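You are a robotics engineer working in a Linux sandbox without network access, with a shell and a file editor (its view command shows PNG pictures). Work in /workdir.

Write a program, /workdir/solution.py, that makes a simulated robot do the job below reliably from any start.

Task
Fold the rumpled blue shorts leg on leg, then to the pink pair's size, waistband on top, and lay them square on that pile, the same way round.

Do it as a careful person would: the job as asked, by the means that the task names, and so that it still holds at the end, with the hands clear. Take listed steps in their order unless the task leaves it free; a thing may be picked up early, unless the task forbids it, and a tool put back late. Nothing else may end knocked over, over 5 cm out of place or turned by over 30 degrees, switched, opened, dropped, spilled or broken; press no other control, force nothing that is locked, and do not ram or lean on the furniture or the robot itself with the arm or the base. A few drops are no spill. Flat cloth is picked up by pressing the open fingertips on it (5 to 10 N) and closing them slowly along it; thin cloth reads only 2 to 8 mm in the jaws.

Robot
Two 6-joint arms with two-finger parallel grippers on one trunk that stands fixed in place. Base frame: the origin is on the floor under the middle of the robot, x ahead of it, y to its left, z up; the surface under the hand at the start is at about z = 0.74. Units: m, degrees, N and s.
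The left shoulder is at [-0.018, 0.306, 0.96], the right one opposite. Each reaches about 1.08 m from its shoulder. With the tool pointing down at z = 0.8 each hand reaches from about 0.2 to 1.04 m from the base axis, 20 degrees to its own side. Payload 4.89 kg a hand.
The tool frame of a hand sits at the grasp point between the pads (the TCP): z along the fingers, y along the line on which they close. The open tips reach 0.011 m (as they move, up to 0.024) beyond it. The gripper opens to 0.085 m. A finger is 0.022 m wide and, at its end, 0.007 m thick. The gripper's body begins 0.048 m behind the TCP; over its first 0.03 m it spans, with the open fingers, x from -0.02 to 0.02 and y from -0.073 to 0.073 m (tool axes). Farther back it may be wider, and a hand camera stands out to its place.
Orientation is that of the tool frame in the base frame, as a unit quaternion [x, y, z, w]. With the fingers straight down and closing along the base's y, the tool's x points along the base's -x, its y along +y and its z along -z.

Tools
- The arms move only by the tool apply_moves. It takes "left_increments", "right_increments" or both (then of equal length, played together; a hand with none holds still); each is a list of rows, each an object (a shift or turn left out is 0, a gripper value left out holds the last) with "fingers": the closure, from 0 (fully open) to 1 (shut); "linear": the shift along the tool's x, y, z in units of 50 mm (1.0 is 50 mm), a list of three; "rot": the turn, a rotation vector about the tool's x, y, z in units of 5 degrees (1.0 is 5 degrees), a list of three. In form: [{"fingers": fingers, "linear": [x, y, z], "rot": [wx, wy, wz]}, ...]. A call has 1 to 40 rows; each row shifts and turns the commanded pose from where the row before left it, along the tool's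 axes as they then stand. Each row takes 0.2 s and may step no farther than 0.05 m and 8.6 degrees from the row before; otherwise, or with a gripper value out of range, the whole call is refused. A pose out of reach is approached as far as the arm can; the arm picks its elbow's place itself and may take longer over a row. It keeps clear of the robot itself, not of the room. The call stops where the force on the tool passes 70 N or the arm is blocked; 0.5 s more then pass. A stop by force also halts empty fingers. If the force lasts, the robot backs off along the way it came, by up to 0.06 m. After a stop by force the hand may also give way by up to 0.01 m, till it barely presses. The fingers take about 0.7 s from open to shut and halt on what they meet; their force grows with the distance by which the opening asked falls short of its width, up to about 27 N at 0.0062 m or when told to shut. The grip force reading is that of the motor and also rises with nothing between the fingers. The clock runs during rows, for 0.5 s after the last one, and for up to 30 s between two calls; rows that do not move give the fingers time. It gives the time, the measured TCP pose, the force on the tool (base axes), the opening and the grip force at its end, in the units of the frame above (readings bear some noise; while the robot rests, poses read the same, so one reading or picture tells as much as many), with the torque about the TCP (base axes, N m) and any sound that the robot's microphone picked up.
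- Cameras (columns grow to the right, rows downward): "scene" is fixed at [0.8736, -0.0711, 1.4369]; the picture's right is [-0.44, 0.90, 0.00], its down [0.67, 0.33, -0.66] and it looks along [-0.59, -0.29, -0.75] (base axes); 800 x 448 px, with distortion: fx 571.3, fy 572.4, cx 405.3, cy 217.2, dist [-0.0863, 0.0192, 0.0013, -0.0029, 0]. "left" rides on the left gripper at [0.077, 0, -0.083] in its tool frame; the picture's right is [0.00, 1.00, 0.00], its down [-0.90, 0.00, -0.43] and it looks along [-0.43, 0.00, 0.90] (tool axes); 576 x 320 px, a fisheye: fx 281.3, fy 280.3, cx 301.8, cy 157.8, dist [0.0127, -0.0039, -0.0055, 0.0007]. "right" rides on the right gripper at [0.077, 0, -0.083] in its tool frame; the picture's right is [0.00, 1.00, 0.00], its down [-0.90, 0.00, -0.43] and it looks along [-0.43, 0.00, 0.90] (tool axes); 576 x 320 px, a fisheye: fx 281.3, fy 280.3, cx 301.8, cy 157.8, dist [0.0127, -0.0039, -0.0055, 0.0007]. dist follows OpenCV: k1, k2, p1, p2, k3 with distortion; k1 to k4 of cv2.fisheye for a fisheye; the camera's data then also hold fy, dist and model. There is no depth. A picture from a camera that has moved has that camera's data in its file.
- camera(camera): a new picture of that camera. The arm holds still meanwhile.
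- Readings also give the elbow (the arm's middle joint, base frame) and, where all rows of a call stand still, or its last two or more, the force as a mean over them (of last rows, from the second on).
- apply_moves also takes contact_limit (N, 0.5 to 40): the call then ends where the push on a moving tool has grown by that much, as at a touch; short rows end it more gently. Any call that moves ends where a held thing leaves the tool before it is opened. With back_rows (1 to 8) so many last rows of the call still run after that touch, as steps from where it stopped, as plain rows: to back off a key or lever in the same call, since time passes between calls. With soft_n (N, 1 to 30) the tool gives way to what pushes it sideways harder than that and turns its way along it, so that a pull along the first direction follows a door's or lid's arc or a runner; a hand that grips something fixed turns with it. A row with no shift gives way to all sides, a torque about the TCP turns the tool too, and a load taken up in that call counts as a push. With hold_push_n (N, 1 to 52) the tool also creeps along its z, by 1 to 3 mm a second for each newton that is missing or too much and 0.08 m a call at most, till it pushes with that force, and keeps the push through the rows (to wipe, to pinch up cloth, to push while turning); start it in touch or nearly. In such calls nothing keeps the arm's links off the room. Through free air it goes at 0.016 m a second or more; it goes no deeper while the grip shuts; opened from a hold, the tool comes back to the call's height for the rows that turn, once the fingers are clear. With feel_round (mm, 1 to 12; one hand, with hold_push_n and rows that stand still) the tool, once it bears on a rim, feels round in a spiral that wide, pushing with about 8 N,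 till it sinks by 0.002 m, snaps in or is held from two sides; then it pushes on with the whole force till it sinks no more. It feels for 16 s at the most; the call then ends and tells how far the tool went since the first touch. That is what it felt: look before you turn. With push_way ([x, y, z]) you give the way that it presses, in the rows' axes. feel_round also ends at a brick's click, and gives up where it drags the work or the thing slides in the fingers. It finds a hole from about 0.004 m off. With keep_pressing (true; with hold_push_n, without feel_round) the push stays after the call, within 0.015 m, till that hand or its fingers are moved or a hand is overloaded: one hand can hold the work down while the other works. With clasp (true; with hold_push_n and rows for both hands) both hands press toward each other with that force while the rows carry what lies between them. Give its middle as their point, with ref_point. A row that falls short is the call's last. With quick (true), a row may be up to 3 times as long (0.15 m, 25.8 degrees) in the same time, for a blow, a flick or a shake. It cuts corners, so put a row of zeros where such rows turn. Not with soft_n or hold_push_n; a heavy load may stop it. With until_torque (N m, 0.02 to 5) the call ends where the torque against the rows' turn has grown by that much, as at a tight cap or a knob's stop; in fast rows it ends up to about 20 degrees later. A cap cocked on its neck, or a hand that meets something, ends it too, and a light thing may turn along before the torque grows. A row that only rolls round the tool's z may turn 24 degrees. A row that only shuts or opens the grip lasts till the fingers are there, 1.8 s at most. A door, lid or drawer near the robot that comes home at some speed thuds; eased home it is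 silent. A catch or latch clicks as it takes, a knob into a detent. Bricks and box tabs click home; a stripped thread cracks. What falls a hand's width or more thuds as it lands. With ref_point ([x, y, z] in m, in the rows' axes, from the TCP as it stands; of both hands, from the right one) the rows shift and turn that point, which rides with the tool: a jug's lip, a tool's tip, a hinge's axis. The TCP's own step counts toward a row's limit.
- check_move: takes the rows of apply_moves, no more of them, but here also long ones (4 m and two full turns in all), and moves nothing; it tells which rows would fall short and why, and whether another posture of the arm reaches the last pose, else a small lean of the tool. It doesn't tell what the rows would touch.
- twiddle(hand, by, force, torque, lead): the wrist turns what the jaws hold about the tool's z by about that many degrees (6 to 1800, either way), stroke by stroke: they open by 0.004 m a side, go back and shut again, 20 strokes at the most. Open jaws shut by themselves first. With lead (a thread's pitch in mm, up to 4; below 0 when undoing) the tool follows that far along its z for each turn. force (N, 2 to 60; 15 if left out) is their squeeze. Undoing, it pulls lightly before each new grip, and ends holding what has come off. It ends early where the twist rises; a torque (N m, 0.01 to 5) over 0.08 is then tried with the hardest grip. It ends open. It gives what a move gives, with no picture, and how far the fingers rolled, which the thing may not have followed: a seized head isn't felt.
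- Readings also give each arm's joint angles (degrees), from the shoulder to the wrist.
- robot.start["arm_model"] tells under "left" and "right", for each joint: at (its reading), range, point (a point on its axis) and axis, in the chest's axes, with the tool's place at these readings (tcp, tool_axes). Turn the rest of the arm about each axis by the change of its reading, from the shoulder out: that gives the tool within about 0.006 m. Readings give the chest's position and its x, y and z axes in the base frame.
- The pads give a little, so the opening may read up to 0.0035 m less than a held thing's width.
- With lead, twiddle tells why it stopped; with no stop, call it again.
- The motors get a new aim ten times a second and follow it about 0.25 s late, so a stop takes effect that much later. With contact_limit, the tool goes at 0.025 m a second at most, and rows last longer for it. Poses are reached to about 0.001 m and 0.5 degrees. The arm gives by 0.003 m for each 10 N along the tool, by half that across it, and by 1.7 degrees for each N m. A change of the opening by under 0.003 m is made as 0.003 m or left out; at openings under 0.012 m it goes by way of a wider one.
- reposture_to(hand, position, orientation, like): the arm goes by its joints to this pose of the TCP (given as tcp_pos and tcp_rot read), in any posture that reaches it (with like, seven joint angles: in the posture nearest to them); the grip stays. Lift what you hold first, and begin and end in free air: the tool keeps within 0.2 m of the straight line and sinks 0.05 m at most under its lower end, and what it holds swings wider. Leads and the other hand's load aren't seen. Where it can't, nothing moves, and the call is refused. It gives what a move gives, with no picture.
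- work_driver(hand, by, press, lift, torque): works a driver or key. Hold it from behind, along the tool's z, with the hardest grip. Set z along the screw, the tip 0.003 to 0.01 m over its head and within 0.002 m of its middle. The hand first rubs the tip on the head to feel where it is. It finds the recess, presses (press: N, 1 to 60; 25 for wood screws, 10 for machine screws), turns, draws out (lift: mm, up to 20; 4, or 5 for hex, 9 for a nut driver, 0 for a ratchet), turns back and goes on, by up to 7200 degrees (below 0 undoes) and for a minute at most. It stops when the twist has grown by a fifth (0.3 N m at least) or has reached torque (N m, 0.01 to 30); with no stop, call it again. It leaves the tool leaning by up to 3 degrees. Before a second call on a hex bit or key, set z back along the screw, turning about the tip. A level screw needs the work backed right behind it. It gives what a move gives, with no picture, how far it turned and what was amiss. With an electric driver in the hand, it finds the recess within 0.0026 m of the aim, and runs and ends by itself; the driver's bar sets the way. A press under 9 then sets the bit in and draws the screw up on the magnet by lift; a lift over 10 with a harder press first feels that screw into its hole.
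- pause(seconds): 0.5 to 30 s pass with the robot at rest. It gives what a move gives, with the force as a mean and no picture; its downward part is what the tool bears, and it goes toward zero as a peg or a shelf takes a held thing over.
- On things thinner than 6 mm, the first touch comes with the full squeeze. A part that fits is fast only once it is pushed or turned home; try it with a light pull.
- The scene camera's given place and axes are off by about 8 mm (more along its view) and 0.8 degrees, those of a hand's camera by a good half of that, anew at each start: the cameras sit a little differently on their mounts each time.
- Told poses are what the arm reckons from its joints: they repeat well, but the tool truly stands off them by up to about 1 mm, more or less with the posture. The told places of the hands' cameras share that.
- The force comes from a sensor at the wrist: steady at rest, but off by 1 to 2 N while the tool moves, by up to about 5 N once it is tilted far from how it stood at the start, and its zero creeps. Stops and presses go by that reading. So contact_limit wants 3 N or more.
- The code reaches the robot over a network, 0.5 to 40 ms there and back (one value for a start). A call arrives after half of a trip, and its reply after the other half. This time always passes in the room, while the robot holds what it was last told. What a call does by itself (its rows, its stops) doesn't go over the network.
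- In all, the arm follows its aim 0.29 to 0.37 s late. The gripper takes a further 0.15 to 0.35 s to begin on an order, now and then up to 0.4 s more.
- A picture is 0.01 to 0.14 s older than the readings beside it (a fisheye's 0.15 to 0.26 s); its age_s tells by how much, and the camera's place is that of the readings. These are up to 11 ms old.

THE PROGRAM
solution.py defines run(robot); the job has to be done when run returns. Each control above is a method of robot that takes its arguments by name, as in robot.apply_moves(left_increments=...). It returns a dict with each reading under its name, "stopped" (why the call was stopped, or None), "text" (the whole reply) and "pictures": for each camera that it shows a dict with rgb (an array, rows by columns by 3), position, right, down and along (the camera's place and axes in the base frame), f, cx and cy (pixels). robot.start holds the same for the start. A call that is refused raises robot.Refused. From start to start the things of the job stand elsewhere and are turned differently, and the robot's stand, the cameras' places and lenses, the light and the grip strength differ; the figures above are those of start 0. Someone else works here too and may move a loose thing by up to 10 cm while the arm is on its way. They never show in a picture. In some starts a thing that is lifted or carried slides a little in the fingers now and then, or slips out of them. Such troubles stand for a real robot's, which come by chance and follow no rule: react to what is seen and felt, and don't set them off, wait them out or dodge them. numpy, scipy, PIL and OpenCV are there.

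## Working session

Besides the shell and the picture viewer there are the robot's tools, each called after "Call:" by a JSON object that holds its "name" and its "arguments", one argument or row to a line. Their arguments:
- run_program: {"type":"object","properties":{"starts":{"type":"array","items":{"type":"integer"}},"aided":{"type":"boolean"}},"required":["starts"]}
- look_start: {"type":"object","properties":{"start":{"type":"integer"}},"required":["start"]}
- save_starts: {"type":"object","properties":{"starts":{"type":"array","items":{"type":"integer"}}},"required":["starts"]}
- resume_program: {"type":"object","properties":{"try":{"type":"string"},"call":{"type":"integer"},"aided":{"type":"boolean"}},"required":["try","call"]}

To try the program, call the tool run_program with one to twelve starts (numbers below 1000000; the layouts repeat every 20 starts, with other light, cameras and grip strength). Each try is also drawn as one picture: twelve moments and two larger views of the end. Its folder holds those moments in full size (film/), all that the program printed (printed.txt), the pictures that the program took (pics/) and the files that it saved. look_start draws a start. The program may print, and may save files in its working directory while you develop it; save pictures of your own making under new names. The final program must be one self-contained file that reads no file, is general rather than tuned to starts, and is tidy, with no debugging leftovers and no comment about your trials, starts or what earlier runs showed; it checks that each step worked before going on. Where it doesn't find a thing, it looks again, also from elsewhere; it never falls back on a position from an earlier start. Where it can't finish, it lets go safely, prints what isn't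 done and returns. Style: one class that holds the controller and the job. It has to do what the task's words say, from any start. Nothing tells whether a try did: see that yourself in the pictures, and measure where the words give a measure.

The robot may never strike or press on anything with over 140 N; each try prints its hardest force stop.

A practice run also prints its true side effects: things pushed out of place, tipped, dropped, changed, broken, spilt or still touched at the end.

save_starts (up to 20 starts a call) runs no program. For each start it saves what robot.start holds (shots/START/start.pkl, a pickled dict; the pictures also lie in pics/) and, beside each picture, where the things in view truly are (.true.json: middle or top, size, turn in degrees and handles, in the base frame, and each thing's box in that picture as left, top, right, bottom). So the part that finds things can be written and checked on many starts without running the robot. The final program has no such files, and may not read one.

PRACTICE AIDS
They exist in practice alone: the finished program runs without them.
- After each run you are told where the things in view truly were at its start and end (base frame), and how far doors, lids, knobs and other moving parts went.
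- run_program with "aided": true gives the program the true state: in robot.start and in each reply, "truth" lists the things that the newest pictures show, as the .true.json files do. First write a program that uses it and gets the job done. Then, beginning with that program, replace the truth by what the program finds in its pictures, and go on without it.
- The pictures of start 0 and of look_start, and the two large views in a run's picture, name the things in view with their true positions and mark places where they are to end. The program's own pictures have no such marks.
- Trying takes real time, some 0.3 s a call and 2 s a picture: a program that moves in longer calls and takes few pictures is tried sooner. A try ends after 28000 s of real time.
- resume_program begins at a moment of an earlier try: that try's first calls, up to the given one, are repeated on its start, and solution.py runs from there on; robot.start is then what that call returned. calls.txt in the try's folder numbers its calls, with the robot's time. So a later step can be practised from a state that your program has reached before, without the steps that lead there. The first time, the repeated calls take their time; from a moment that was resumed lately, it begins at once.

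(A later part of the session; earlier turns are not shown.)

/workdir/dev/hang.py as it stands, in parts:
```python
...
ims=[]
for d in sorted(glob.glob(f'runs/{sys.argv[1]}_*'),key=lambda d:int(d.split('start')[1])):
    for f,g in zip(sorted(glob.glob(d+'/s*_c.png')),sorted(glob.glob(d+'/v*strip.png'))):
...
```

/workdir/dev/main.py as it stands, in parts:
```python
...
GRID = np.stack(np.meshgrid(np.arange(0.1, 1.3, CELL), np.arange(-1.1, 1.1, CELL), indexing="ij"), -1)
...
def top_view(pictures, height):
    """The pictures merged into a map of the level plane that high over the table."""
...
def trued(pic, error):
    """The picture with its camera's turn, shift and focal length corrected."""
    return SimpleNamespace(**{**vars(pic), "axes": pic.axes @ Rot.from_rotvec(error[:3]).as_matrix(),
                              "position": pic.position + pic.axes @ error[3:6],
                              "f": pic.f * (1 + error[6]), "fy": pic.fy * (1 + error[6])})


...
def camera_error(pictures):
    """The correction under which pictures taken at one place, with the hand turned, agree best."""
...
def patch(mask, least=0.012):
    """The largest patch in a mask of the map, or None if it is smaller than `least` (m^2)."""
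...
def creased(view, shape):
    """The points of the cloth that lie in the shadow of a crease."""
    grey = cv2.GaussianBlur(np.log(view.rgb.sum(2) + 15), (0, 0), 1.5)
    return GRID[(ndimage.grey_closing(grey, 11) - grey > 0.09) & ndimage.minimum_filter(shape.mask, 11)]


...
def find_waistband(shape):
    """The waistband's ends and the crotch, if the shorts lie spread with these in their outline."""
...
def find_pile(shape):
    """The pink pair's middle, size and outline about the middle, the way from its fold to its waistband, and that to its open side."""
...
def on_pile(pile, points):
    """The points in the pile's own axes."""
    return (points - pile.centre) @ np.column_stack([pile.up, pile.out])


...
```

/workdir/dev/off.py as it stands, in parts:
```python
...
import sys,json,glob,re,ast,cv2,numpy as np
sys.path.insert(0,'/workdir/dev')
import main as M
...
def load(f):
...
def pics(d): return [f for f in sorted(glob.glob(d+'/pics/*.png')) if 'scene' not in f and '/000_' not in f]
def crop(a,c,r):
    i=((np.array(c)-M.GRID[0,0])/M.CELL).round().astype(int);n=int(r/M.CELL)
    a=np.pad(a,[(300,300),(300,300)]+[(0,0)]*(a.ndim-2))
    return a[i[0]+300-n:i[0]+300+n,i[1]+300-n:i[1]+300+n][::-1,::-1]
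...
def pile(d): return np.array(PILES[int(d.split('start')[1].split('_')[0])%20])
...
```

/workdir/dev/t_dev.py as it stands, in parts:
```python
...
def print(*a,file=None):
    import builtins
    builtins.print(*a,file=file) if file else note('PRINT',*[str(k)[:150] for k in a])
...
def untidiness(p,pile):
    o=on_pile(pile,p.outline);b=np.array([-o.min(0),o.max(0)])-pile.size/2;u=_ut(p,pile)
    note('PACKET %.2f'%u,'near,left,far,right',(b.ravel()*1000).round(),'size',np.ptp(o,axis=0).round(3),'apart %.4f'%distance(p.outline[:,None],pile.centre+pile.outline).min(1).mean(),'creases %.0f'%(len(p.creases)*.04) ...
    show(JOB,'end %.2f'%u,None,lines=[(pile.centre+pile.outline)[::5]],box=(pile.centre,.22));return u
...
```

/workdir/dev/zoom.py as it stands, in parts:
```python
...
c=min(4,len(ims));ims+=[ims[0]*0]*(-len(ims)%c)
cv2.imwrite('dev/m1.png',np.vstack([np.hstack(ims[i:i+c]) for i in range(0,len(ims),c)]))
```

Call:
{"name": "run_program", "arguments": {
  "starts": [1000,1001,1002,1003,1005,1006,1007,1009,1011,1013,1016,1018]
}}

```text
start 1000: the program ran to its end; ended at 616 s after 279 calls; force stops 0; side effects: none; picture: runs/043_start1000/film.png
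truly, at the start (base frame, m): blue shorts middle [0.58, -0.301, 0.762], its own corners (two of the hem, then the upper outer ends) [[0.577, -0.32, 0.741], [0.613, -0.212, 0.741], [0.501, -0.314, 0.778], [0.668, -0.246, 0.741]], the middle of its top edge [0.614, -0.246, 0.741], 28% lying open; teal miniature middle [0.505, 0.107, 0.768], turned -86.0 degrees; white miniature middle [0.569, 0.107, 0.768], turned -84.0 degrees; ribboned lid middle [0.402, 0.17, 0.769], turned 0.0 degrees; orange miniature middle [0.633, 0.107, 0.768], turned -95.0 degrees; purple miniature middle [0.505, 0.171, 0.768], turned -91.0 degrees; red miniature middle [0.569, 0.171, 0.768], turned -89.0 degrees; folded pink shorts middle [0.522, -0.766, 0.764], turned -89.0 degrees; folded grey shorts middle [0.504, -0.781, 0.748], turned -91.0 degrees; blue miniature middle [0.633, 0.171, 0.768], turned -87.0 degrees; yellow miniature middle [0.505, 0.235, 0.768], turned -96.0 degrees; pink miniature middle [0.569, 0.235, 0.768], turned -94.0 degrees; green miniature middle [0.633, 0.235, 0.768], turned -92.0 degrees
truly, at the end (base frame, m): blue shorts middle [0.509, -0.753, 0.784], its own corners (two of the hem, then the upper outer ends) [[0.539, -0.899, 0.773], [0.559, -0.914, 0.782], [0.662, -0.791, 0.774], [0.647, -0.796, 0.812]], the middle of its top edge [0.666, -0.635, 0.795], 29% lying open; folded pink shorts middle [0.52, -0.765, 0.764], turned -90.0 degrees; folded grey shorts middle [0.503, -0.768, 0.748], turned -92.0 degrees; yellow miniature middle [0.505, 0.235, 0.768], turned -96.0 degrees; ribboned lid middle [0.402, 0.17, 0.769], turned 0.0 degrees; pink miniature middle [0.569, 0.235, 0.768], turned -94.0 degrees; purple miniature middle [0.505, 0.171,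 0.768], turned -91.0 degrees; red miniature middle [0.569, 0.171, 0.768], turned -89.0 degrees; green miniature middle [0.633, 0.235, 0.768], turned -92.0 degrees
Setback: a pinch caught too little cloth
Setback: a pinch caught too little cloth
Done: the blue shorts lie neatly folded on the pile.

start 1001: the program ran to its end; ended at 173 s after 82 calls; force stops 0; side effects: none; picture: runs/043_start1001/film.png
truly, at the start (base frame, m): blue shorts middle [0.495, -0.09, 0.762], its own corners (two of the hem, then the upper outer ends) [[0.492, -0.109, 0.741], [0.53, -0.002, 0.741], [0.416, -0.102, 0.778], [0.584, -0.036, 0.741]], the middle of its top edge [0.53, -0.036, 0.741], 28% lying open; folded pink shorts middle [0.422, -0.566, 0.764], turned -89.0 degrees; folded grey shorts middle [0.404, -0.581, 0.748], turned -91.0 degrees; orange miniature middle [0.533, 0.307, 0.768], turned -95.0 degrees; white miniature middle [0.469, 0.307, 0.768], turned -84.0 degrees; teal miniature middle [0.405, 0.307, 0.768], turned -86.0 degrees; blue miniature middle [0.533, 0.371, 0.768], turned -87.0 degrees; red miniature middle [0.469, 0.371, 0.768], turned -89.0 degrees; purple miniature middle [0.405, 0.371, 0.768], turned -91.0 degrees; green miniature middle [0.533, 0.435, 0.768], turned -92.0 degrees; pink miniature middle [0.469, 0.435, 0.768], turned -94.0 degrees
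truly, at the end (base frame, m): blue shorts middle [0.403, -0.548, 0.783], its own corners (two of the hem, then the upper outer ends) [[0.468, -0.68, 0.796], [0.463, -0.717, 0.784], [0.536, -0.598, 0.804], [0.558, -0.591, 0.777]], the middle of its top edge [0.553, -0.433, 0.791], 30% lying open; folded pink shorts middle [0.422, -0.566, 0.764], turned -89.0 degrees; folded grey shorts middle [0.404, -0.581, 0.748], turned -91.0 degrees; red miniature middle [0.469, 0.371, 0.768], turned -89.0 degrees; pink miniature middle [0.469, 0.435, 0.768], turned -94.0 degrees; purple miniature middle [0.405, 0.371, 0.768], turned -91.0 degrees; yellow miniature middle [0.405, 0.435, 0.768], turned -96.0 degrees; blue miniature middle [0.533, 0.371, 0.768], turned -87.0 degrees; white miniature middle [0.469, 0.307, 0.768], turned -84.0 degrees; green miniature middle [0.533, 0.435, 0.768], turned -92.0 degrees; teal miniature middle [0.405, 0.307, 0.768], turned -86.0 degrees; ribboned lid middle [0.302, 0.37, 0.769], turned 0.0 degrees; orange miniature middle [0.533, 0.307, 0.768], turned -95.0 degrees
Done: the blue shorts lie neatly folded on the pile.

start 1002: the program ran to its end; ended at 172 s after 84 calls; force stops 0; side effects: none; picture: runs/043_start1002/film.png
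truly, at the start (base frame, m): blue shorts middle [0.498, -0.071, 0.762], its own corners (two of the hem, then the upper outer ends) [[0.49, -0.089, 0.741], [0.55, 0.008, 0.741], [0.418, -0.067, 0.778], [0.595, -0.037, 0.741]], the middle of its top edge [0.542, -0.026, 0.741], 28% lying open; orange miniature middle [0.583, 0.307, 0.768], turned -95.0 degrees; folded pink shorts middle [0.472, -0.566, 0.764], turned -89.0 degrees; white miniature middle [0.519, 0.307, 0.768], turned -84.0 degrees; folded grey shorts middle [0.454, -0.58, 0.748], turned -91.0 degrees; teal miniature middle [0.455, 0.307, 0.768], turned -86.0 degrees; blue miniature middle [0.583, 0.371, 0.768], turned -87.0 degrees; red miniature middle [0.519, 0.371, 0.768], turned -89.0 degrees; purple miniature middle [0.455, 0.371, 0.768], turned -91.0 degrees
truly, at the end (base frame, m): blue shorts middle [0.45, -0.542, 0.783], its own corners (two of the hem, then the upper outer ends) [[0.522, -0.681, 0.786], [0.497, -0.714, 0.774], [0.588, -0.59, 0.817], [0.607, -0.579, 0.78]], the middle of its top edge [0.604, -0.417, 0.793], 30% lying open; folded pink shorts middle [0.472, -0.566, 0.764], turned -89.0 degrees; folded grey shorts middle [0.454, -0.58, 0.748], turned -91.0 degrees; purple miniature middle [0.455, 0.371, 0.768], turned -91.0 degrees; yellow miniature middle [0.455, 0.435, 0.768], turned -96.0 degrees; ribboned lid middle [0.352, 0.37, 0.769], turned 0.0 degrees; red miniature middle [0.519, 0.371, 0.768], turned -89.0 degrees; pink miniature middle [0.519, 0.435, 0.768], turned -94.0 degrees; teal miniature middle [0.455, 0.307, 0.768], turned -86.0 degrees; white miniature middle [0.519, 0.307, 0.768], turned -84.0 degrees; blue miniature middle [0.583, 0.371, 0.768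], turned -87.0 degrees; green miniature middle [0.583, 0.435, 0.768], turned -92.0 degrees; orange miniature middle [0.583, 0.307, 0.768], turned -95.0 degrees
Done: the blue shorts lie neatly folded on the pile.

start 1003: the program ran to its end; ended at 197 s after 101 calls; force stops 0; side effects: none; picture: runs/043_start1003/film.png
truly, at the start (base frame, m): blue shorts middle [0.509, -0.177, 0.762], its own corners (two of the hem, then the upper outer ends) [[0.503, -0.196, 0.741], [0.553, -0.094, 0.741], [0.429, -0.18, 0.778], [0.603, -0.134, 0.741]], the middle of its top edge [0.549, -0.127, 0.741], 28% lying open; white miniature middle [0.569, 0.207, 0.768], turned -84.0 degrees; teal miniature middle [0.505, 0.207, 0.768], turned -86.0 degrees; orange miniature middle [0.633, 0.207, 0.768], turned -95.0 degrees; folded pink shorts middle [0.522, -0.666, 0.764], turned -89.0 degrees; folded grey shorts middle [0.504, -0.681, 0.748], turned -91.0 degrees; red miniature middle [0.569, 0.271, 0.768], turned -89.0 degrees; purple miniature middle [0.505, 0.271, 0.768], turned -91.0 degrees; blue miniature middle [0.633, 0.271, 0.768], turned -87.0 degrees; ribboned lid middle [0.402, 0.27, 0.769], turned 0.0 degrees; pink miniature middle [0.569, 0.335, 0.768], turned -94.0 degrees; yellow miniature middle [0.505, 0.335, 0.768], turned -96.0 degrees; green miniature middle [0.633, 0.335, 0.768], turned -92.0 degrees
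truly, at the end (base frame, m): blue shorts middle [0.5, -0.648, 0.783], its own corners (two of the hem, then the upper outer ends) [[0.567, -0.797, 0.798], [0.578, -0.827, 0.776], [0.633, -0.702, 0.798], [0.658, -0.664, 0.783]], the middle of its top edge [0.641, -0.528, 0.79], 31% lying open; folded pink shorts middle [0.519, -0.667, 0.764], turned -90.0 degrees; ribboned lid middle [0.402, 0.27, 0.769], turned 0.0 degrees; folded grey shorts middle [0.503, -0.663, 0.748], turned -91.0 degrees; purple miniature middle [0.505, 0.271, 0.768], turned -91.0 degrees; yellow miniature middle [0.505, 0.335, 0.768], turned -96.0 degrees; teal miniature middle [0.505, 0.207, 0.768], turned -86.0 degrees; red miniature middle [0.569, 0.271, 0.768], turned -89.0 degrees; pink miniature middle [0.569, 0.335, 0.768], turned -94.0 degrees; white miniature middle [0.569, 0.207, 0.768], turned -84.0 degrees; blue miniature middle [0.633, 0.271, 0.768], turned -87.0 degrees; green miniature middle [0.633, 0.335, 0.768], turned -92.0 degrees
Done: the blue shorts lie neatly folded on the pile.

start 1005: the program ran to its end; ended at 383 s after 186 calls; force stops 0; side effects: none; picture: runs/043_start1005/film.png
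truly, at the start (base frame, m): blue shorts middle [0.63, -0.298, 0.762], its own corners (two of the hem, then the upper outer ends) [[0.623, -0.317, 0.741], [0.678, -0.217, 0.741], [0.55, -0.298, 0.778], [0.726, -0.259, 0.741]], the middle of its top edge [0.672, -0.25, 0.741], 28% lying open; teal miniature middle [0.555, 0.157, 0.768], turned -86.0 degrees; white miniature middle [0.619, 0.157, 0.768], turned -84.0 degrees; orange miniature middle [0.683, 0.157, 0.768], turned -95.0 degrees; folded pink shorts middle [0.572, -0.716, 0.764], turned -89.0 degrees; purple miniature middle [0.555, 0.221, 0.768], turned -91.0 degrees; red miniature middle [0.619, 0.221, 0.768], turned -89.0 degrees; ribboned lid middle [0.452, 0.22, 0.769], turned 0.0 degrees; folded grey shorts middle [0.554, -0.731, 0.748], turned -91.0 degrees; blue miniature middle [0.683, 0.221, 0.768], turned -87.0 degrees; yellow miniature middle [0.555, 0.285, 0.768], turned -96.0 degrees; pink miniature middle [0.619, 0.285, 0.768], turned -94.0 degrees; green miniature middle [0.683, 0.285, 0.768], turned -92.0 degrees
truly, at the end (base frame, m): blue shorts middle [0.559, -0.695, 0.783], its own corners (two of the hem, then the upper outer ends) [[0.592, -0.866, 0.784], [0.628, -0.846, 0.788], [0.72, -0.734, 0.762], [0.691, -0.749, 0.802]], the middle of its top edge [0.694, -0.57, 0.805], 30% lying open; folded pink shorts middle [0.57, -0.712, 0.764], turned -90.0 degrees; folded grey shorts middle [0.553, -0.713, 0.748], turned -91.0 degrees; ribboned lid middle [0.452, 0.22, 0.769], turned 0.0 degrees; yellow miniature middle [0.555, 0.285, 0.768], turned -96.0 degrees; purple miniature middle [0.555, 0.221, 0.768], turned -91.0 degrees; pink miniature middle [0.619, 0.285, 0.768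], turned -94.0 degrees; teal miniature middle [0.555, 0.157, 0.768], turned -86.0 degrees; red miniature middle [0.619, 0.221, 0.768], turned -89.0 degrees
Done: the blue shorts lie neatly folded on the pile.

start 1006: the program ran to its end; ended at 215 s after 101 calls; force stops 0; side effects: none; picture: runs/043_start1006/film.png
truly, at the start (base frame, m): blue shorts middle [0.515, 0.039, 0.762], its own corners (two of the hem, then the upper outer ends) [[0.511, 0.02, 0.741], [0.554, 0.125, 0.741], [0.436, 0.031, 0.778], [0.606, 0.088, 0.741]], the middle of its top edge [0.552, 0.091, 0.741], 28% lying open; orange miniature middle [0.533, 0.507, 0.768], turned -95.0 degrees; folded pink shorts middle [0.422, -0.366, 0.764], turned -89.0 degrees; white miniature middle [0.469, 0.507, 0.768], turned -84.0 degrees; folded grey shorts middle [0.404, -0.381, 0.748], turned -91.0 degrees; blue miniature middle [0.533, 0.571, 0.768], turned -87.0 degrees; red miniature middle [0.469, 0.571, 0.768], turned -89.0 degrees; teal miniature middle [0.405, 0.507, 0.768], turned -86.0 degrees; green miniature middle [0.533, 0.635, 0.768], turned -92.0 degrees; purple miniature middle [0.405, 0.571, 0.768], turned -91.0 degrees; pink miniature middle [0.469, 0.635, 0.768], turned -94.0 degrees
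truly, at the end (base frame, m): blue shorts middle [0.405, -0.345, 0.783], its own corners (two of the hem, then the upper outer ends) [[0.49, -0.469, 0.787], [0.452, -0.514, 0.78], [0.552, -0.391, 0.805], [0.556, -0.382, 0.779]], the middle of its top edge [0.555, -0.229, 0.789], 30% lying open; folded pink shorts middle [0.422, -0.366, 0.764], turned -89.0 degrees; folded grey shorts middle [0.404, -0.381, 0.748], turned -91.0 degrees; red miniature middle [0.469, 0.571, 0.768], turned -89.0 degrees; pink miniature middle [0.469, 0.635, 0.768], turned -94.0 degrees; purple miniature middle [0.405, 0.571, 0.768], turned -91.0 degrees; yellow miniature middle [0.405, 0.635, 0.768], turned -96.0 degrees; blue miniature middle [0.533, 0.571, 0.768], turned -87.0 degrees; white miniature middle [0.469, 0.507, 0.768], turned -84.0 degrees; green miniature middle [0.533, 0.635, 0.768], turned -92.0 degrees; teal miniature middle [0.405, 0.507, 0.768], turned -86.0 degrees; ribboned lid middle [0.302, 0.57, 0.769], turned 0.0 degrees; orange miniature middle [0.533, 0.507, 0.768], turned -95.0 degrees
Done: the blue shorts lie neatly folded on the pile.

start 1007: the program ran to its end; ended at 216 s after 99 calls; force stops 0; side effects: none; picture: runs/043_start1007/film.png
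truly, at the start (base frame, m): blue shorts middle [0.664, 0.021, 0.762], its own corners (two of the hem, then the upper outer ends) [[0.653, 0.005, 0.741], [0.731, 0.088, 0.741], [0.587, 0.042, 0.778], [0.767, 0.034, 0.741]], the middle of its top edge [0.717, 0.056, 0.741], 28% lying open; white miniature middle [0.669, 0.407, 0.768], turned -84.0 degrees; orange miniature middle [0.733, 0.407, 0.768], turned -95.0 degrees; teal miniature middle [0.605, 0.407, 0.768], turned -86.0 degrees; red miniature middle [0.669, 0.471, 0.768], turned -89.0 degrees; blue miniature middle [0.733, 0.471, 0.768], turned -87.0 degrees; purple miniature middle [0.605, 0.471, 0.768], turned -91.0 degrees; pink miniature middle [0.669, 0.535, 0.768], turned -94.0 degrees; green miniature middle [0.733, 0.535, 0.768], turned -92.0 degrees; ribboned lid middle [0.502, 0.47, 0.769], turned 0.0 degrees; yellow miniature middle [0.605, 0.535, 0.768], turned -96.0 degrees; folded pink shorts middle [0.622, -0.466, 0.764], turned -89.0 degrees; folded grey shorts middle [0.604, -0.481, 0.748], turned -91.0 degrees
truly, at the end (base frame, m): blue shorts middle [0.61, -0.44, 0.784], its own corners (two of the hem, then the upper outer ends) [[0.678, -0.591, 0.787], [0.671, -0.614, 0.78], [0.754, -0.492, 0.805], [0.764, -0.471, 0.782]], the middle of its top edge [0.763, -0.325, 0.797], 31% lying open; folded pink shorts middle [0.622, -0.466, 0.764], turned -89.0 degrees; ribboned lid middle [0.502, 0.47, 0.769], turned 0.0 degrees; folded grey shorts middle [0.604, -0.481, 0.748], turned -91.0 degrees; purple miniature middle [0.605, 0.471, 0.768], turned -91.0 degrees; yellow miniature middle [0.605, 0.535, 0.768], turned -96.0 degrees; teal miniature middle [0.605, 0.407, 0.768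], turned -86.0 degrees
Done: the blue shorts lie neatly folded on the pile.

start 1009: the program ran to its end; ended at 169 s after 86 calls; force stops 0; side effects: none; picture: runs/043_start1009/film.png
truly, at the start (base frame, m): blue shorts middle [0.622, 0.051, 0.762], its own corners (two of the hem, then the upper outer ends) [[0.622, 0.031, 0.741], [0.645, 0.142, 0.741], [0.546, 0.028, 0.778], [0.703, 0.115, 0.741]], the middle of its top edge [0.649, 0.108, 0.741], 28% lying open; folded pink shorts middle [0.572, -0.416, 0.764], turned -89.0 degrees; folded grey shorts middle [0.554, -0.431, 0.748], turned -91.0 degrees; teal miniature middle [0.555, 0.457, 0.768], turned -86.0 degrees; white miniature middle [0.619, 0.457, 0.768], turned -84.0 degrees; orange miniature middle [0.683, 0.457, 0.768], turned -95.0 degrees; purple miniature middle [0.555, 0.521, 0.768], turned -91.0 degrees; ribboned lid middle [0.452, 0.52, 0.769], turned 0.0 degrees; red miniature middle [0.619, 0.521, 0.768], turned -89.0 degrees; blue miniature middle [0.683, 0.521, 0.768], turned -87.0 degrees; yellow miniature middle [0.555, 0.585, 0.768], turned -96.0 degrees; pink miniature middle [0.619, 0.585, 0.768], turned -94.0 degrees
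truly, at the end (base frame, m): blue shorts middle [0.557, -0.391, 0.783], its own corners (two of the hem, then the upper outer ends) [[0.614, -0.54, 0.786], [0.595, -0.567, 0.774], [0.699, -0.436, 0.807], [0.719, -0.431, 0.775]], the middle of its top edge [0.712, -0.271, 0.791], 31% lying open; folded pink shorts middle [0.572, -0.416, 0.764], turned -89.0 degrees; ribboned lid middle [0.452, 0.52, 0.769], turned 0.0 degrees; folded grey shorts middle [0.554, -0.431, 0.748], turned -91.0 degrees; purple miniature middle [0.555, 0.521, 0.768], turned -91.0 degrees; yellow miniature middle [0.555, 0.585, 0.768], turned -96.0 degrees; teal miniature middle [0.555, 0.457, 0.768], turned -86.0 degrees; red miniature middle [0.619, 0.521, 0.768], turned -89.0 degrees; pink miniature middle [0.619, 0.585, 0.768], turned -94.0 degrees; white miniature middle [0.619, 0.457, 0.768], turned -84.0 degrees
Done: the blue shorts lie neatly folded on the pile.

start 1011: the program ran to its end; ended at 366 s after 178 calls; force stops 0; side effects: none; picture: runs/043_start1011/film.png
truly, at the start (base frame, m): blue shorts middle [0.576, -0.175, 0.762], its own corners (two of the hem, then the upper outer ends) [[0.568, -0.193, 0.741], [0.632, -0.099, 0.741], [0.497, -0.167, 0.778], [0.676, -0.146, 0.741]], the middle of its top edge [0.624, -0.132, 0.741], 28% lying open; teal miniature middle [0.555, 0.207, 0.768], turned -86.0 degrees; white miniature middle [0.619, 0.207, 0.768], turned -84.0 degrees; orange miniature middle [0.683, 0.207, 0.768], turned -95.0 degrees; purple miniature middle [0.555, 0.271, 0.768], turned -91.0 degrees; folded pink shorts middle [0.572, -0.666, 0.764], turned -89.0 degrees; red miniature middle [0.619, 0.271, 0.768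], turned -89.0 degrees; ribboned lid middle [0.452, 0.27, 0.769], turned 0.0 degrees; folded grey shorts middle [0.554, -0.681, 0.748], turned -91.0 degrees; blue miniature middle [0.683, 0.271, 0.768], turned -87.0 degrees; yellow miniature middle [0.555, 0.335, 0.768], turned -96.0 degrees; pink miniature middle [0.619, 0.335, 0.768], turned -94.0 degrees; green miniature middle [0.683, 0.335, 0.768], turned -92.0 degrees
truly, at the end (base frame, m): blue shorts middle [0.556, -0.651, 0.783], its own corners (two of the hem, then the upper outer ends) [[0.631, -0.795, 0.801], [0.61, -0.821, 0.785], [0.683, -0.707, 0.817], [0.691, -0.703, 0.787]], the middle of its top edge [0.711, -0.553, 0.785], 29% lying open; folded pink shorts middle [0.571, -0.669, 0.764], turned -90.0 degrees; ribboned lid middle [0.452, 0.27, 0.769], turned 0.0 degrees; folded grey shorts middle [0.554, -0.669, 0.748], turned -91.0 degrees; purple miniature middle [0.555, 0.271, 0.768], turned -91.0 degrees; yellow miniature middle [0.555, 0.335, 0.768], turned -96.0 degrees; teal miniature middle [0.555, 0.207, 0.768], turned -86.0 degrees; red miniature middle [0.619, 0.271, 0.768], turned -89.0 degrees; pink miniature middle [0.619, 0.335, 0.768], turned -94.0 degrees; white miniature middle [0.619, 0.207, 0.768], turned -84.0 degrees
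Done: the blue shorts lie neatly folded on the pile.

start 1013: the program ran to its end; ended at 171 s after 84 calls; force stops 0; side effects: none; picture: runs/043_start1013/film.png
truly, at the start (base frame, m): blue shorts middle [0.526, 0.079, 0.762], its own corners (two of the hem, then the upper outer ends) [[0.52, 0.06, 0.741], [0.573, 0.16, 0.741], [0.446, 0.079, 0.778], [0.622, 0.118, 0.741]], the middle of its top edge [0.568, 0.127, 0.741], 28% lying open; white miniature middle [0.519, 0.457, 0.768], turned -84.0 degrees; orange miniature middle [0.583, 0.457, 0.768], turned -95.0 degrees; teal miniature middle [0.455, 0.457, 0.768], turned -86.0 degrees; red miniature middle [0.519, 0.521, 0.768], turned -89.0 degrees; blue miniature middle [0.583, 0.521, 0.768], turned -87.0 degrees; purple miniature middle [0.455, 0.521, 0.768], turned -91.0 degrees; folded pink shorts middle [0.472, -0.416, 0.764], turned -89.0 degrees; folded grey shorts middle [0.454, -0.431, 0.748], turned -91.0 degrees; ribboned lid middle [0.352, 0.52, 0.769], turned 0.0 degrees; pink miniature middle [0.519, 0.585, 0.768], turned -94.0 degrees; green miniature middle [0.583, 0.585, 0.768], turned -92.0 degrees; yellow miniature middle [0.455, 0.585, 0.768], turned -96.0 degrees
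truly, at the end (base frame, m): blue shorts middle [0.455, -0.395, 0.783], its own corners (two of the hem, then the upper outer ends) [[0.52, -0.538, 0.788], [0.51, -0.57, 0.782], [0.594, -0.456, 0.8], [0.615, -0.43, 0.778]], the middle of its top edge [0.607, -0.284, 0.795], 31% lying open; folded pink shorts middle [0.472, -0.416, 0.764], turned -89.0 degrees; folded grey shorts middle [0.454, -0.431, 0.748], turned -91.0 degrees; purple miniature middle [0.455, 0.521, 0.768], turned -91.0 degrees; yellow miniature middle [0.455, 0.585, 0.768], turned -96.0 degrees; ribboned lid middle [0.352, 0.52, 0.769], turned 0.0 degrees; red miniature middle [0.519, 0.521, 0.768], turned -89.0 degrees; pink miniature middle [0.519, 0.585, 0.768], turned -94.0 degrees; teal miniature middle [0.455, 0.457, 0.768], turned -86.0 degrees; white miniature middle [0.519, 0.457, 0.768], turned -84.0 degrees; blue miniature middle [0.583, 0.521, 0.768], turned -87.0 degrees; green miniature middle [0.583, 0.585, 0.768], turned -92.0 degrees; orange miniature middle [0.583, 0.457, 0.768], turned -95.0 degrees
Done: the blue shorts lie neatly folded on the pile.

start 1016: the program ran to its end; ended at 479 s after 227 calls; force stops 0; side effects: none; picture: runs/043_start1016/film.png
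truly, at the start (base frame, m): blue shorts middle [0.469, -0.177, 0.762], its own corners (two of the hem, then the upper outer ends) [[0.468, -0.197, 0.741], [0.495, -0.086, 0.741], [0.392, -0.198, 0.778], [0.552, -0.115, 0.741]], the middle of its top edge [0.498, -0.12, 0.741], 28% lying open; folded pink shorts middle [0.422, -0.666, 0.764], turned -89.0 degrees; folded grey shorts middle [0.404, -0.681, 0.748], turned -91.0 degrees; orange miniature middle [0.533, 0.207, 0.768], turned -95.0 degrees; white miniature middle [0.469, 0.207, 0.768], turned -84.0 degrees; teal miniature middle [0.405, 0.207, 0.768], turned -86.0 degrees; blue miniature middle [0.533, 0.271, 0.768], turned -87.0 degrees
truly, at the end (base frame, m): blue shorts middle [0.404, -0.649, 0.783], its own corners (two of the hem, then the upper outer ends) [[0.437, -0.787, 0.774], [0.465, -0.785, 0.781], [0.562, -0.692, 0.772], [0.533, -0.695, 0.802]], the middle of its top edge [0.547, -0.527, 0.809], 30% lying open; folded pink shorts middle [0.422, -0.665, 0.764], turned -90.0 degrees; folded grey shorts middle [0.405, -0.664, 0.748], turned -91.0 degrees; red miniature middle [0.469, 0.271, 0.768], turned -89.0 degrees; pink miniature middle [0.469, 0.335, 0.768], turned -94.0 degrees; purple miniature middle [0.405, 0.271, 0.768], turned -91.0 degrees; yellow miniature middle [0.405, 0.335, 0.768], turned -96.0 degrees; blue miniature middle [0.533, 0.271, 0.768], turned -87.0 degrees; green miniature middle [0.533, 0.335, 0.768], turned -92.0 degrees; white miniature middle [0.469, 0.207, 0.768], turned -84.0 degrees; teal miniature middle [0.405, 0.207, 0.768], turned -86.0 degrees; ribboned lid middle [0.302, 0.27, 0.769], turned 0.0 degrees; orange miniature middle [0.533, 0.207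, 0.768], turned -95.0 degrees
Done: the blue shorts lie neatly folded on the pile.

start 1018: the program ran to its end; ended at 1173 s after 558 calls; force stops 0; side effects: none; picture: runs/043_start1018/film.png
truly, at the start (base frame, m): blue shorts middle [0.738, 0.023, 0.762], its own corners (two of the hem, then the upper outer ends) [[0.735, 0.004, 0.741], [0.773, 0.111, 0.741], [0.659, 0.011, 0.778], [0.827, 0.077, 0.741]], the middle of its top edge [0.773, 0.077, 0.741], 28% lying open; folded pink shorts middle [0.722, -0.466, 0.764], turned -89.0 degrees; folded grey shorts middle [0.704, -0.481, 0.748], turned -91.0 degrees; teal miniature middle [0.705, 0.407, 0.768], turned -86.0 degrees; ribboned lid middle [0.602, 0.47, 0.769], turned 0.0 degrees
truly, at the end (base frame, m): blue shorts middle [0.705, -0.445, 0.783], its own corners (two of the hem, then the upper outer ends) [[0.747, -0.602, 0.797], [0.757, -0.611, 0.784], [0.845, -0.5, 0.799], [0.867, -0.477, 0.772]], the middle of its top edge [0.862, -0.326, 0.799], 30% lying open; folded pink shorts middle [0.721, -0.467, 0.764], turned -90.0 degrees; folded grey shorts middle [0.705, -0.465, 0.748], turned -92.0 degrees; ribboned lid middle [0.602, 0.47, 0.769], turned 0.0 degrees
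Setback: stopped in row 18 (right hand): the held thing left the tool; the commanded pose is now the measured one
Setback: stopped in row 22 (right hand): the held thing left the tool; the commanded pose is now the measured one
Setback: a pinch caught too little cloth
Done: the blue shorts lie neatly folded on the pile.
```

```bash
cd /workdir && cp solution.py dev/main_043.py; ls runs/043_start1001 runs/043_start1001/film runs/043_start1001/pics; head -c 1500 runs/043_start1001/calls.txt
```

```text
runs/043_start1001:
calls.txt
film
film.png
pics
printed.txt
solution.py

runs/043_start1001/film:
00_0s.png
01_10s.png
02_25s.png
03_43s.png
04_55s.png
05_74s.png
06_94s.png
07_112s.png
08_126s.png
09_140s.png
10_157s.png
11_173s.png

runs/043_start1001/pics:
000_left.json
000_left.png
000_right.json
000_right.png
000_scene.json
000_scene.png
003_left.json
003_left.png
004_right.json
004_right.png
008_left.json
008_left.png
009_right.json
009_right.png
013_left.json
013_left.png
014_right.json
014_right.png
017_left.json
017_left.png
018_right.json
018_right.png
022_right.json
022_right.png
025_left.json
025_left.png
026_right.json
026_right.png
043_left.json
043_left.png
044_right.json
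044_right.png
065_left.json
065_left.png
066_right.json
066_right.png
083_left.json
083_left.png
084_right.json
084_right.png
087_right.json
087_right.png
104_right.json
104_right.png
1 1.6 s apply_moves
2 2.7 s pause
3 2.7 s camera
4 2.7 s camera
5 5.0 s apply_moves
6 6.0 s pause
7 6.1 s camera
8 6.1 s camera
9 9.2 s apply_moves
10 10.2 s pause
11 10.2 s camera
12 10.2 s camera
13 11.4 s apply_moves
14 12.5 s pause
15 12.5 s camera
16 12.5 s camera
17 16.1 s apply_moves
18 17.1 s pause
19 17.2 s camera
20 19.9 s apply_moves
21 21.0 s pause
22 21.0 s camera
23 21.0 s camera
24 24.9 s apply_moves
25 26.8 s apply_moves
26 28.3 s apply_moves
27 38.1 s apply_moves
28 43.3 s apply_moves
29 44.2 s apply_moves
30 48.1 s apply_moves
31 50.3 s apply_moves
32 51.6 s apply_moves
33 55.3 s apply_moves
34 56.4 s pause
35 56.4 s camera
36 56.4 s camera
37 60.2 s apply_moves
38 62.0 s apply_moves
39 63.5 s apply_moves
40 73.7 s apply_moves
41 78.4 s apply_moves
42 79.3 s apply_moves
43 80.2 s apply_moves
44 81.1 s apply_moves
45 82.0 s apply_moves
46 86.0 s apply_moves
47 86.9 s apply_moves
48 88.6 s apply_moves
49 89.9 s apply_moves
50 93.6 s apply_moves
51 94.7 s pause
52 94.7 s camera
53 94.7 s camera
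54 97.8 s apply_moves
55 99.5 s apply_moves
56 101.1 s apply_moves
57 112.2 s apply_moves
58 113.7 s apply_moves
59 119.8 s apply_moves
60 126.1 s apply_moves
61 128.3 s apply_moves
62 129.6 s apply_moves
63 132.9 s apply_moves
64 133.9 s pause
65 133.9 s camera
66 134.0 s camera
67 136.2 s apply_moves
68 137.2 s pause
69 137.2 s camera
70 140.0 s apply_moves
71 141.7 s apply_moves
72 143.2 s apply_moves
73 149.0 s apply_moves
74 156.8 s apply_moves
75 161.2 s apply_move
```

View /workdir/runs/043_start1001/film.png

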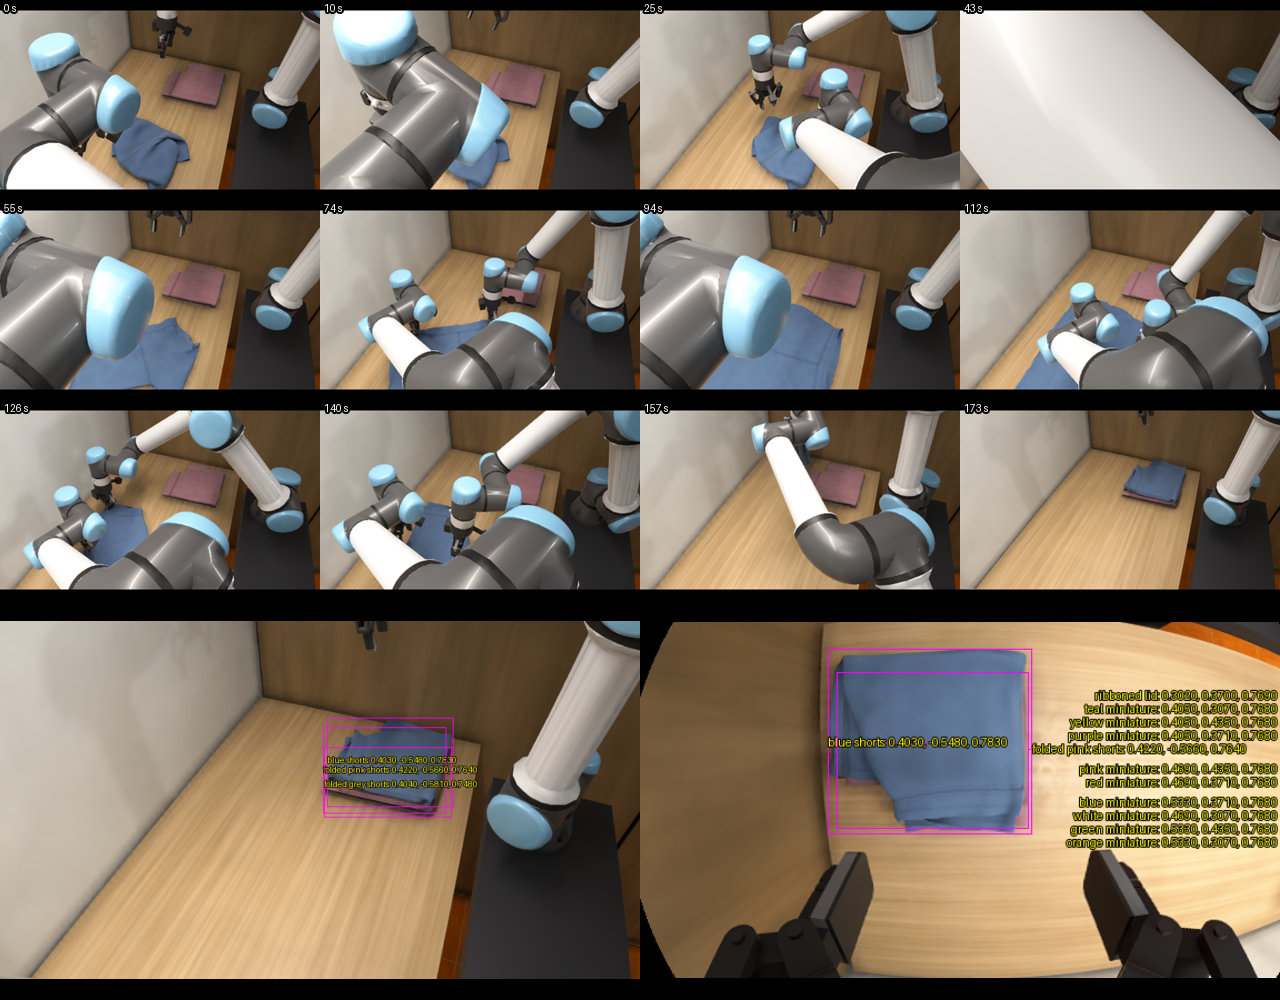

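```bash
cd /workdir && cat > dev/fin.py <<'E'
"""fin.py RUN 'start:dx,dy ...' : measure final-build runs (true pink shift in mm)"""
import sys;sys.path.insert(0,'/workdir/dev')
import off
from off import *
from multiprocessing import Pool
off.mounts=lambda d:{h:np.zeros(7) for h in M.HANDS}
SH={a.split(':')[0]:np.array(eval(a.split(':')[1]))/1000 for a in sys.argv[2:]}
def one(d):
    P=pics(d);R=[f for f in P if 'right' in f]
    solo=[f for i,f in enumerate(P) if 'right' in f and 'left' not in P[i-1]]
    k=R.index(solo[0]);err=M.camera_error([load(f) for f in R[k-3:k]])
    v0=M.top_view([M.trued(load(solo[0]),err)],M.PILE-.004);pile=M.find_pile(M.patch(v0.pink))
    s=d.split('start')[1];pile.centre=pile.centre+SH.get(s,0)
    v=M.top_view([M.trued(load(R[-1]),err)],M.PILE+.01);p=M.patch(v.blue);p.view=v;p.creases=M.creased(v,p)
    o=M.on_pile(pile,p.outline);b=np.array([-o.min(0),o.max(0)])-pile.size/2
    po=(pile.centre+pile.outline).astype(np.float32)
    out=max(-cv2.pointPolygonTest(po*1000,(float(q[0]*1000),float(q[1]*1000)),True) for q in p.outline)
    line=f'{s} beyond near/left/far/right {(b.ravel()*1000).round()} size {np.ptp(o,axis=0).round(3)} pink {pile.size.round(3)} past outline {out:.0f} untidy {M.untidiness(p,pile):.2f}'
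    im=cv2.resize(np.clip(crop(v.rgb,pile.centre,.2),0,255).astype(np.uint8)[...,::-1],None,fx=2.4,fy=2.4,interpolation=cv2.INTER_CUBIC)
    c=M.GRID[0,0]+((pile.centre-M.GRID[0,0])/M.CELL).round()*M.CELL
    px=((.2-(po-c))/M.CELL-.5)[:,::-1]*2.4
    cv2.polylines(im,[px.round().astype(np.int32)],True,(0,255,255),1);cv2.putText(im,s,(5,22),0,.7,(0,0,255),2)
    return line,im
with Pool(2) as p: R=p.map(one,sorted(glob.glob(f'runs/{sys.argv[1]}_*')))
for l,_ in R: print(l)
ims=[i for _,i in R]
while len(ims)%4: ims.append(ims[0]*0)
cv2.imwrite('dev/m1.png',np.vstack([np.hstack(ims[i:i+4]) for i in range(0,len(ims),4)]))
E
python3 dev/fin.py 043 1000:-2,1 1003:-3,-1 1005:-2,4 1011:-1,-3 1016:0,1 1018:-1,-1
```

```text
1000 beyond near/left/far/right [ 0. -3. 14. 13.] size [0.284 0.312] pink [0.27  0.302] past outline 16 untidy 0.78
1001 beyond near/left/far/right [ 2. -8. -0.  4.] size [0.27  0.298] pink [0.268 0.302] past outline 11 untidy 0.73
1002 beyond near/left/far/right [ 8. -2. -2.  8.] size [0.274 0.31 ] pink [0.268 0.304] past outline 12 untidy 0.41
1003 beyond near/left/far/right [ 3.  1.  5. 13.] size [0.276 0.316] pink [0.268 0.302] past outline 16 untidy 0.60
1005 beyond near/left/far/right [ 0. -2.  8.  4.] size [0.28  0.306] pink [0.272 0.304] past outline 16 untidy 0.60
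1006 beyond near/left/far/right [ 2. -6.  0. 12.] size [0.268 0.308] pink [0.266 0.302] past outline 18 untidy 0.60
1007 beyond near/left/far/right [2. 2. 8. 4.] size [0.276 0.308] pink [0.266 0.302] past outline 11 untidy 0.42
1009 beyond near/left/far/right [ 2.  4.  8. 10.] size [0.278 0.314] pink [0.268 0.3  ] past outline 12 untidy 0.42
1011 beyond near/left/far/right [5. 1. 5. 3.] size [0.278 0.304] pink [0.268 0.3  ] past outline 13 untidy 0.58
1013 beyond near/left/far/right [ 6. -2.  6. 10.] size [0.28 0.31] pink [0.268 0.302] past outline 14 untidy 0.56
1016 beyond near/left/far/right [ 6. -1.  1.  1.] size [0.277 0.301] pink [0.27  0.301] past outline 18 untidy 0.51
1018 beyond near/left/far/right [ 7. -1. 11.  1.] size [0.284 0.3  ] pink [0.266 0.3  ] past outline 11 untidy 0.67
```

View /workdir/dev/m1.png

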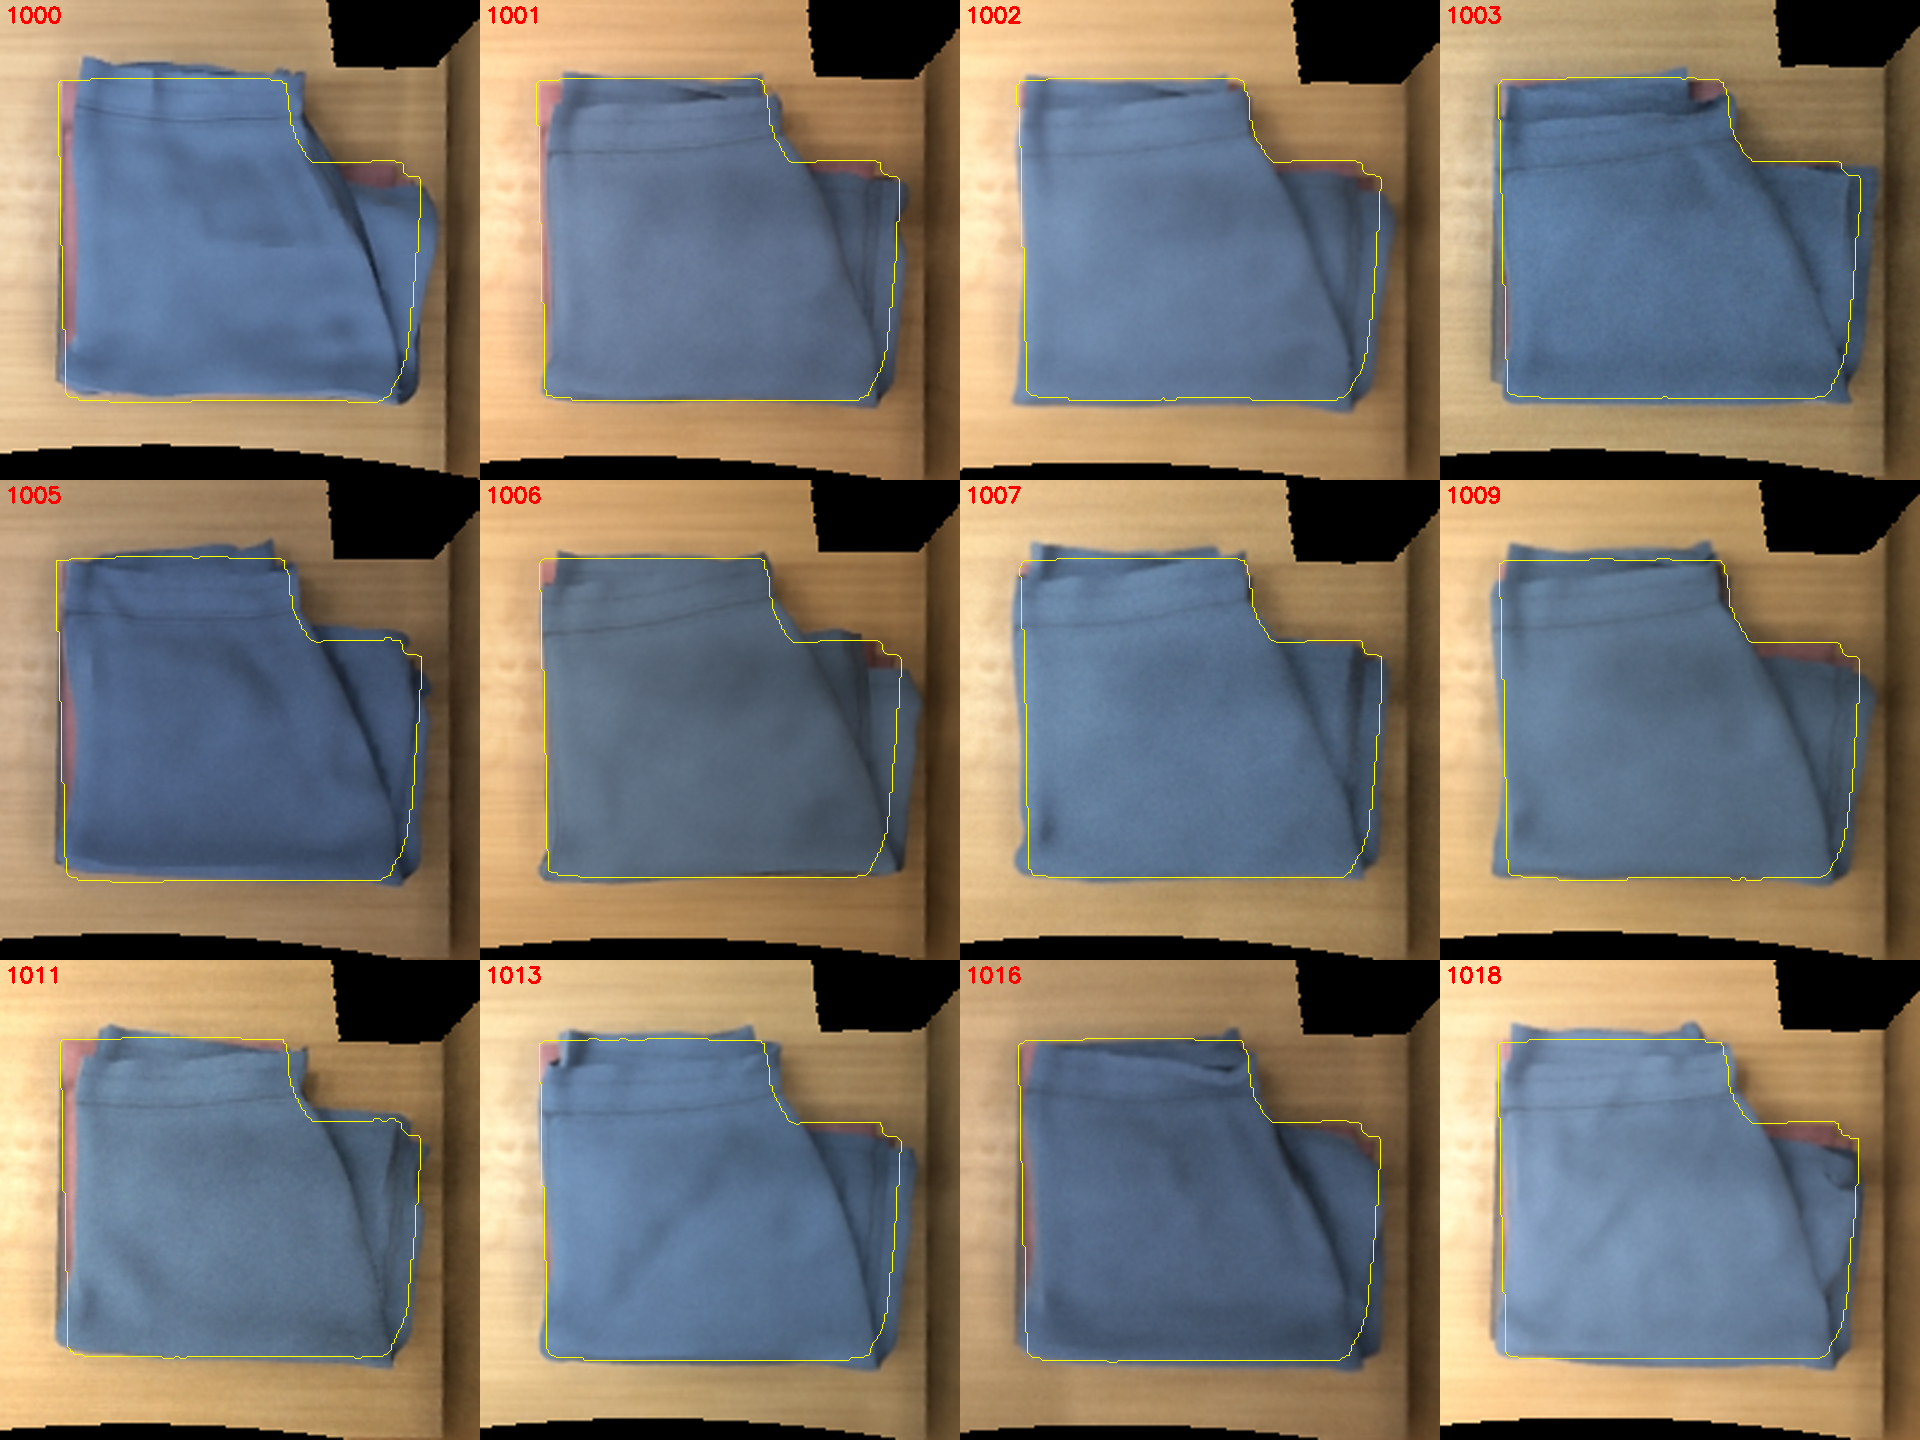

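```bash
cd /workdir && cat > dev/seq.py <<'E'
"""seq.py RUN starts... : every survey / pile view of a final-build run"""
import sys,os;sys.path.insert(0,'/workdir/dev')
import off
from off import *
from multiprocessing import Pool
off.mounts=lambda d:{h:np.zeros(7) for h in M.HANDS}
SZ=int(os.environ.get('SZ',180));C=int(os.environ.get('COLS',11))
def one(s):
    d=glob.glob(f'runs/{sys.argv[1]}_start{s}')[0];P=pics(d);G=[];i=0
    while i<len(P):
        n=2 if 'left' in P[i] else 1;G.append(P[i:i+n]);i+=n
    k=next(i for i,g in enumerate(G) if len(g)==1)
    err={h:M.camera_error([load(g[j]) for g in G[k-3:k]]) for j,h in enumerate(M.HANDS)}
    ims=[];pl=None
    for g in G[k:]:
        pc=[M.trued(load(f),err['left' if 'left' in f else 'right']) for f in g];t=''
        if len(g)==1:
            v=M.top_view(pc,M.PILE-.004);pk=M.patch(v.pink,.05)
            if pk: pl=M.find_pile(pk);continue
            v=M.top_view(pc,M.PILE+.01);b=M.patch(v.blue)
            if not b: continue
            b.view=v;b.creases=M.creased(v,b);o=M.on_pile(pl,b.outline)
            t='P%.2f %s'%(M.untidiness(b,pl),(np.ptp(o,axis=0)*1000).round().astype(int));r=.22
            print(s,g[0][-13:],t,((np.array([-o.min(0),o.max(0)])-pl.size/2).ravel()*1000).round())
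        else:
            v=M.top_view(pc,.008);b=M.patch(v.blue);r=.38
            if not b: continue
            b.creases=M.creased(v,b);w=M.find_waistband(b);t='%.3f %s'%(b.area,'W' if w else '')
        im=cv2.resize(np.clip(crop(v.rgb,b.centre,r),0,255).astype(np.uint8)[...,::-1],(SZ,SZ),interpolation=cv2.INTER_AREA)
        cv2.putText(im,s+' '+g[0].split('/')[-1][:3],(2,12),0,.42,(0,0,255),1);cv2.putText(im,t,(2,SZ-5),0,.42,(0,255,255),1);ims.append(im)
    while len(ims)%C: ims.append(ims[0]*0)
    return np.vstack([np.hstack(ims[i:i+C]) for i in range(0,len(ims),C)])
with Pool(2) as p: cv2.imwrite('dev/m1.png',np.vstack(p.map(one,sys.argv[2:])))
E
python3 dev/seq.py 043 1018 1000 1016 1005 1011
```

```text
(no output)
```

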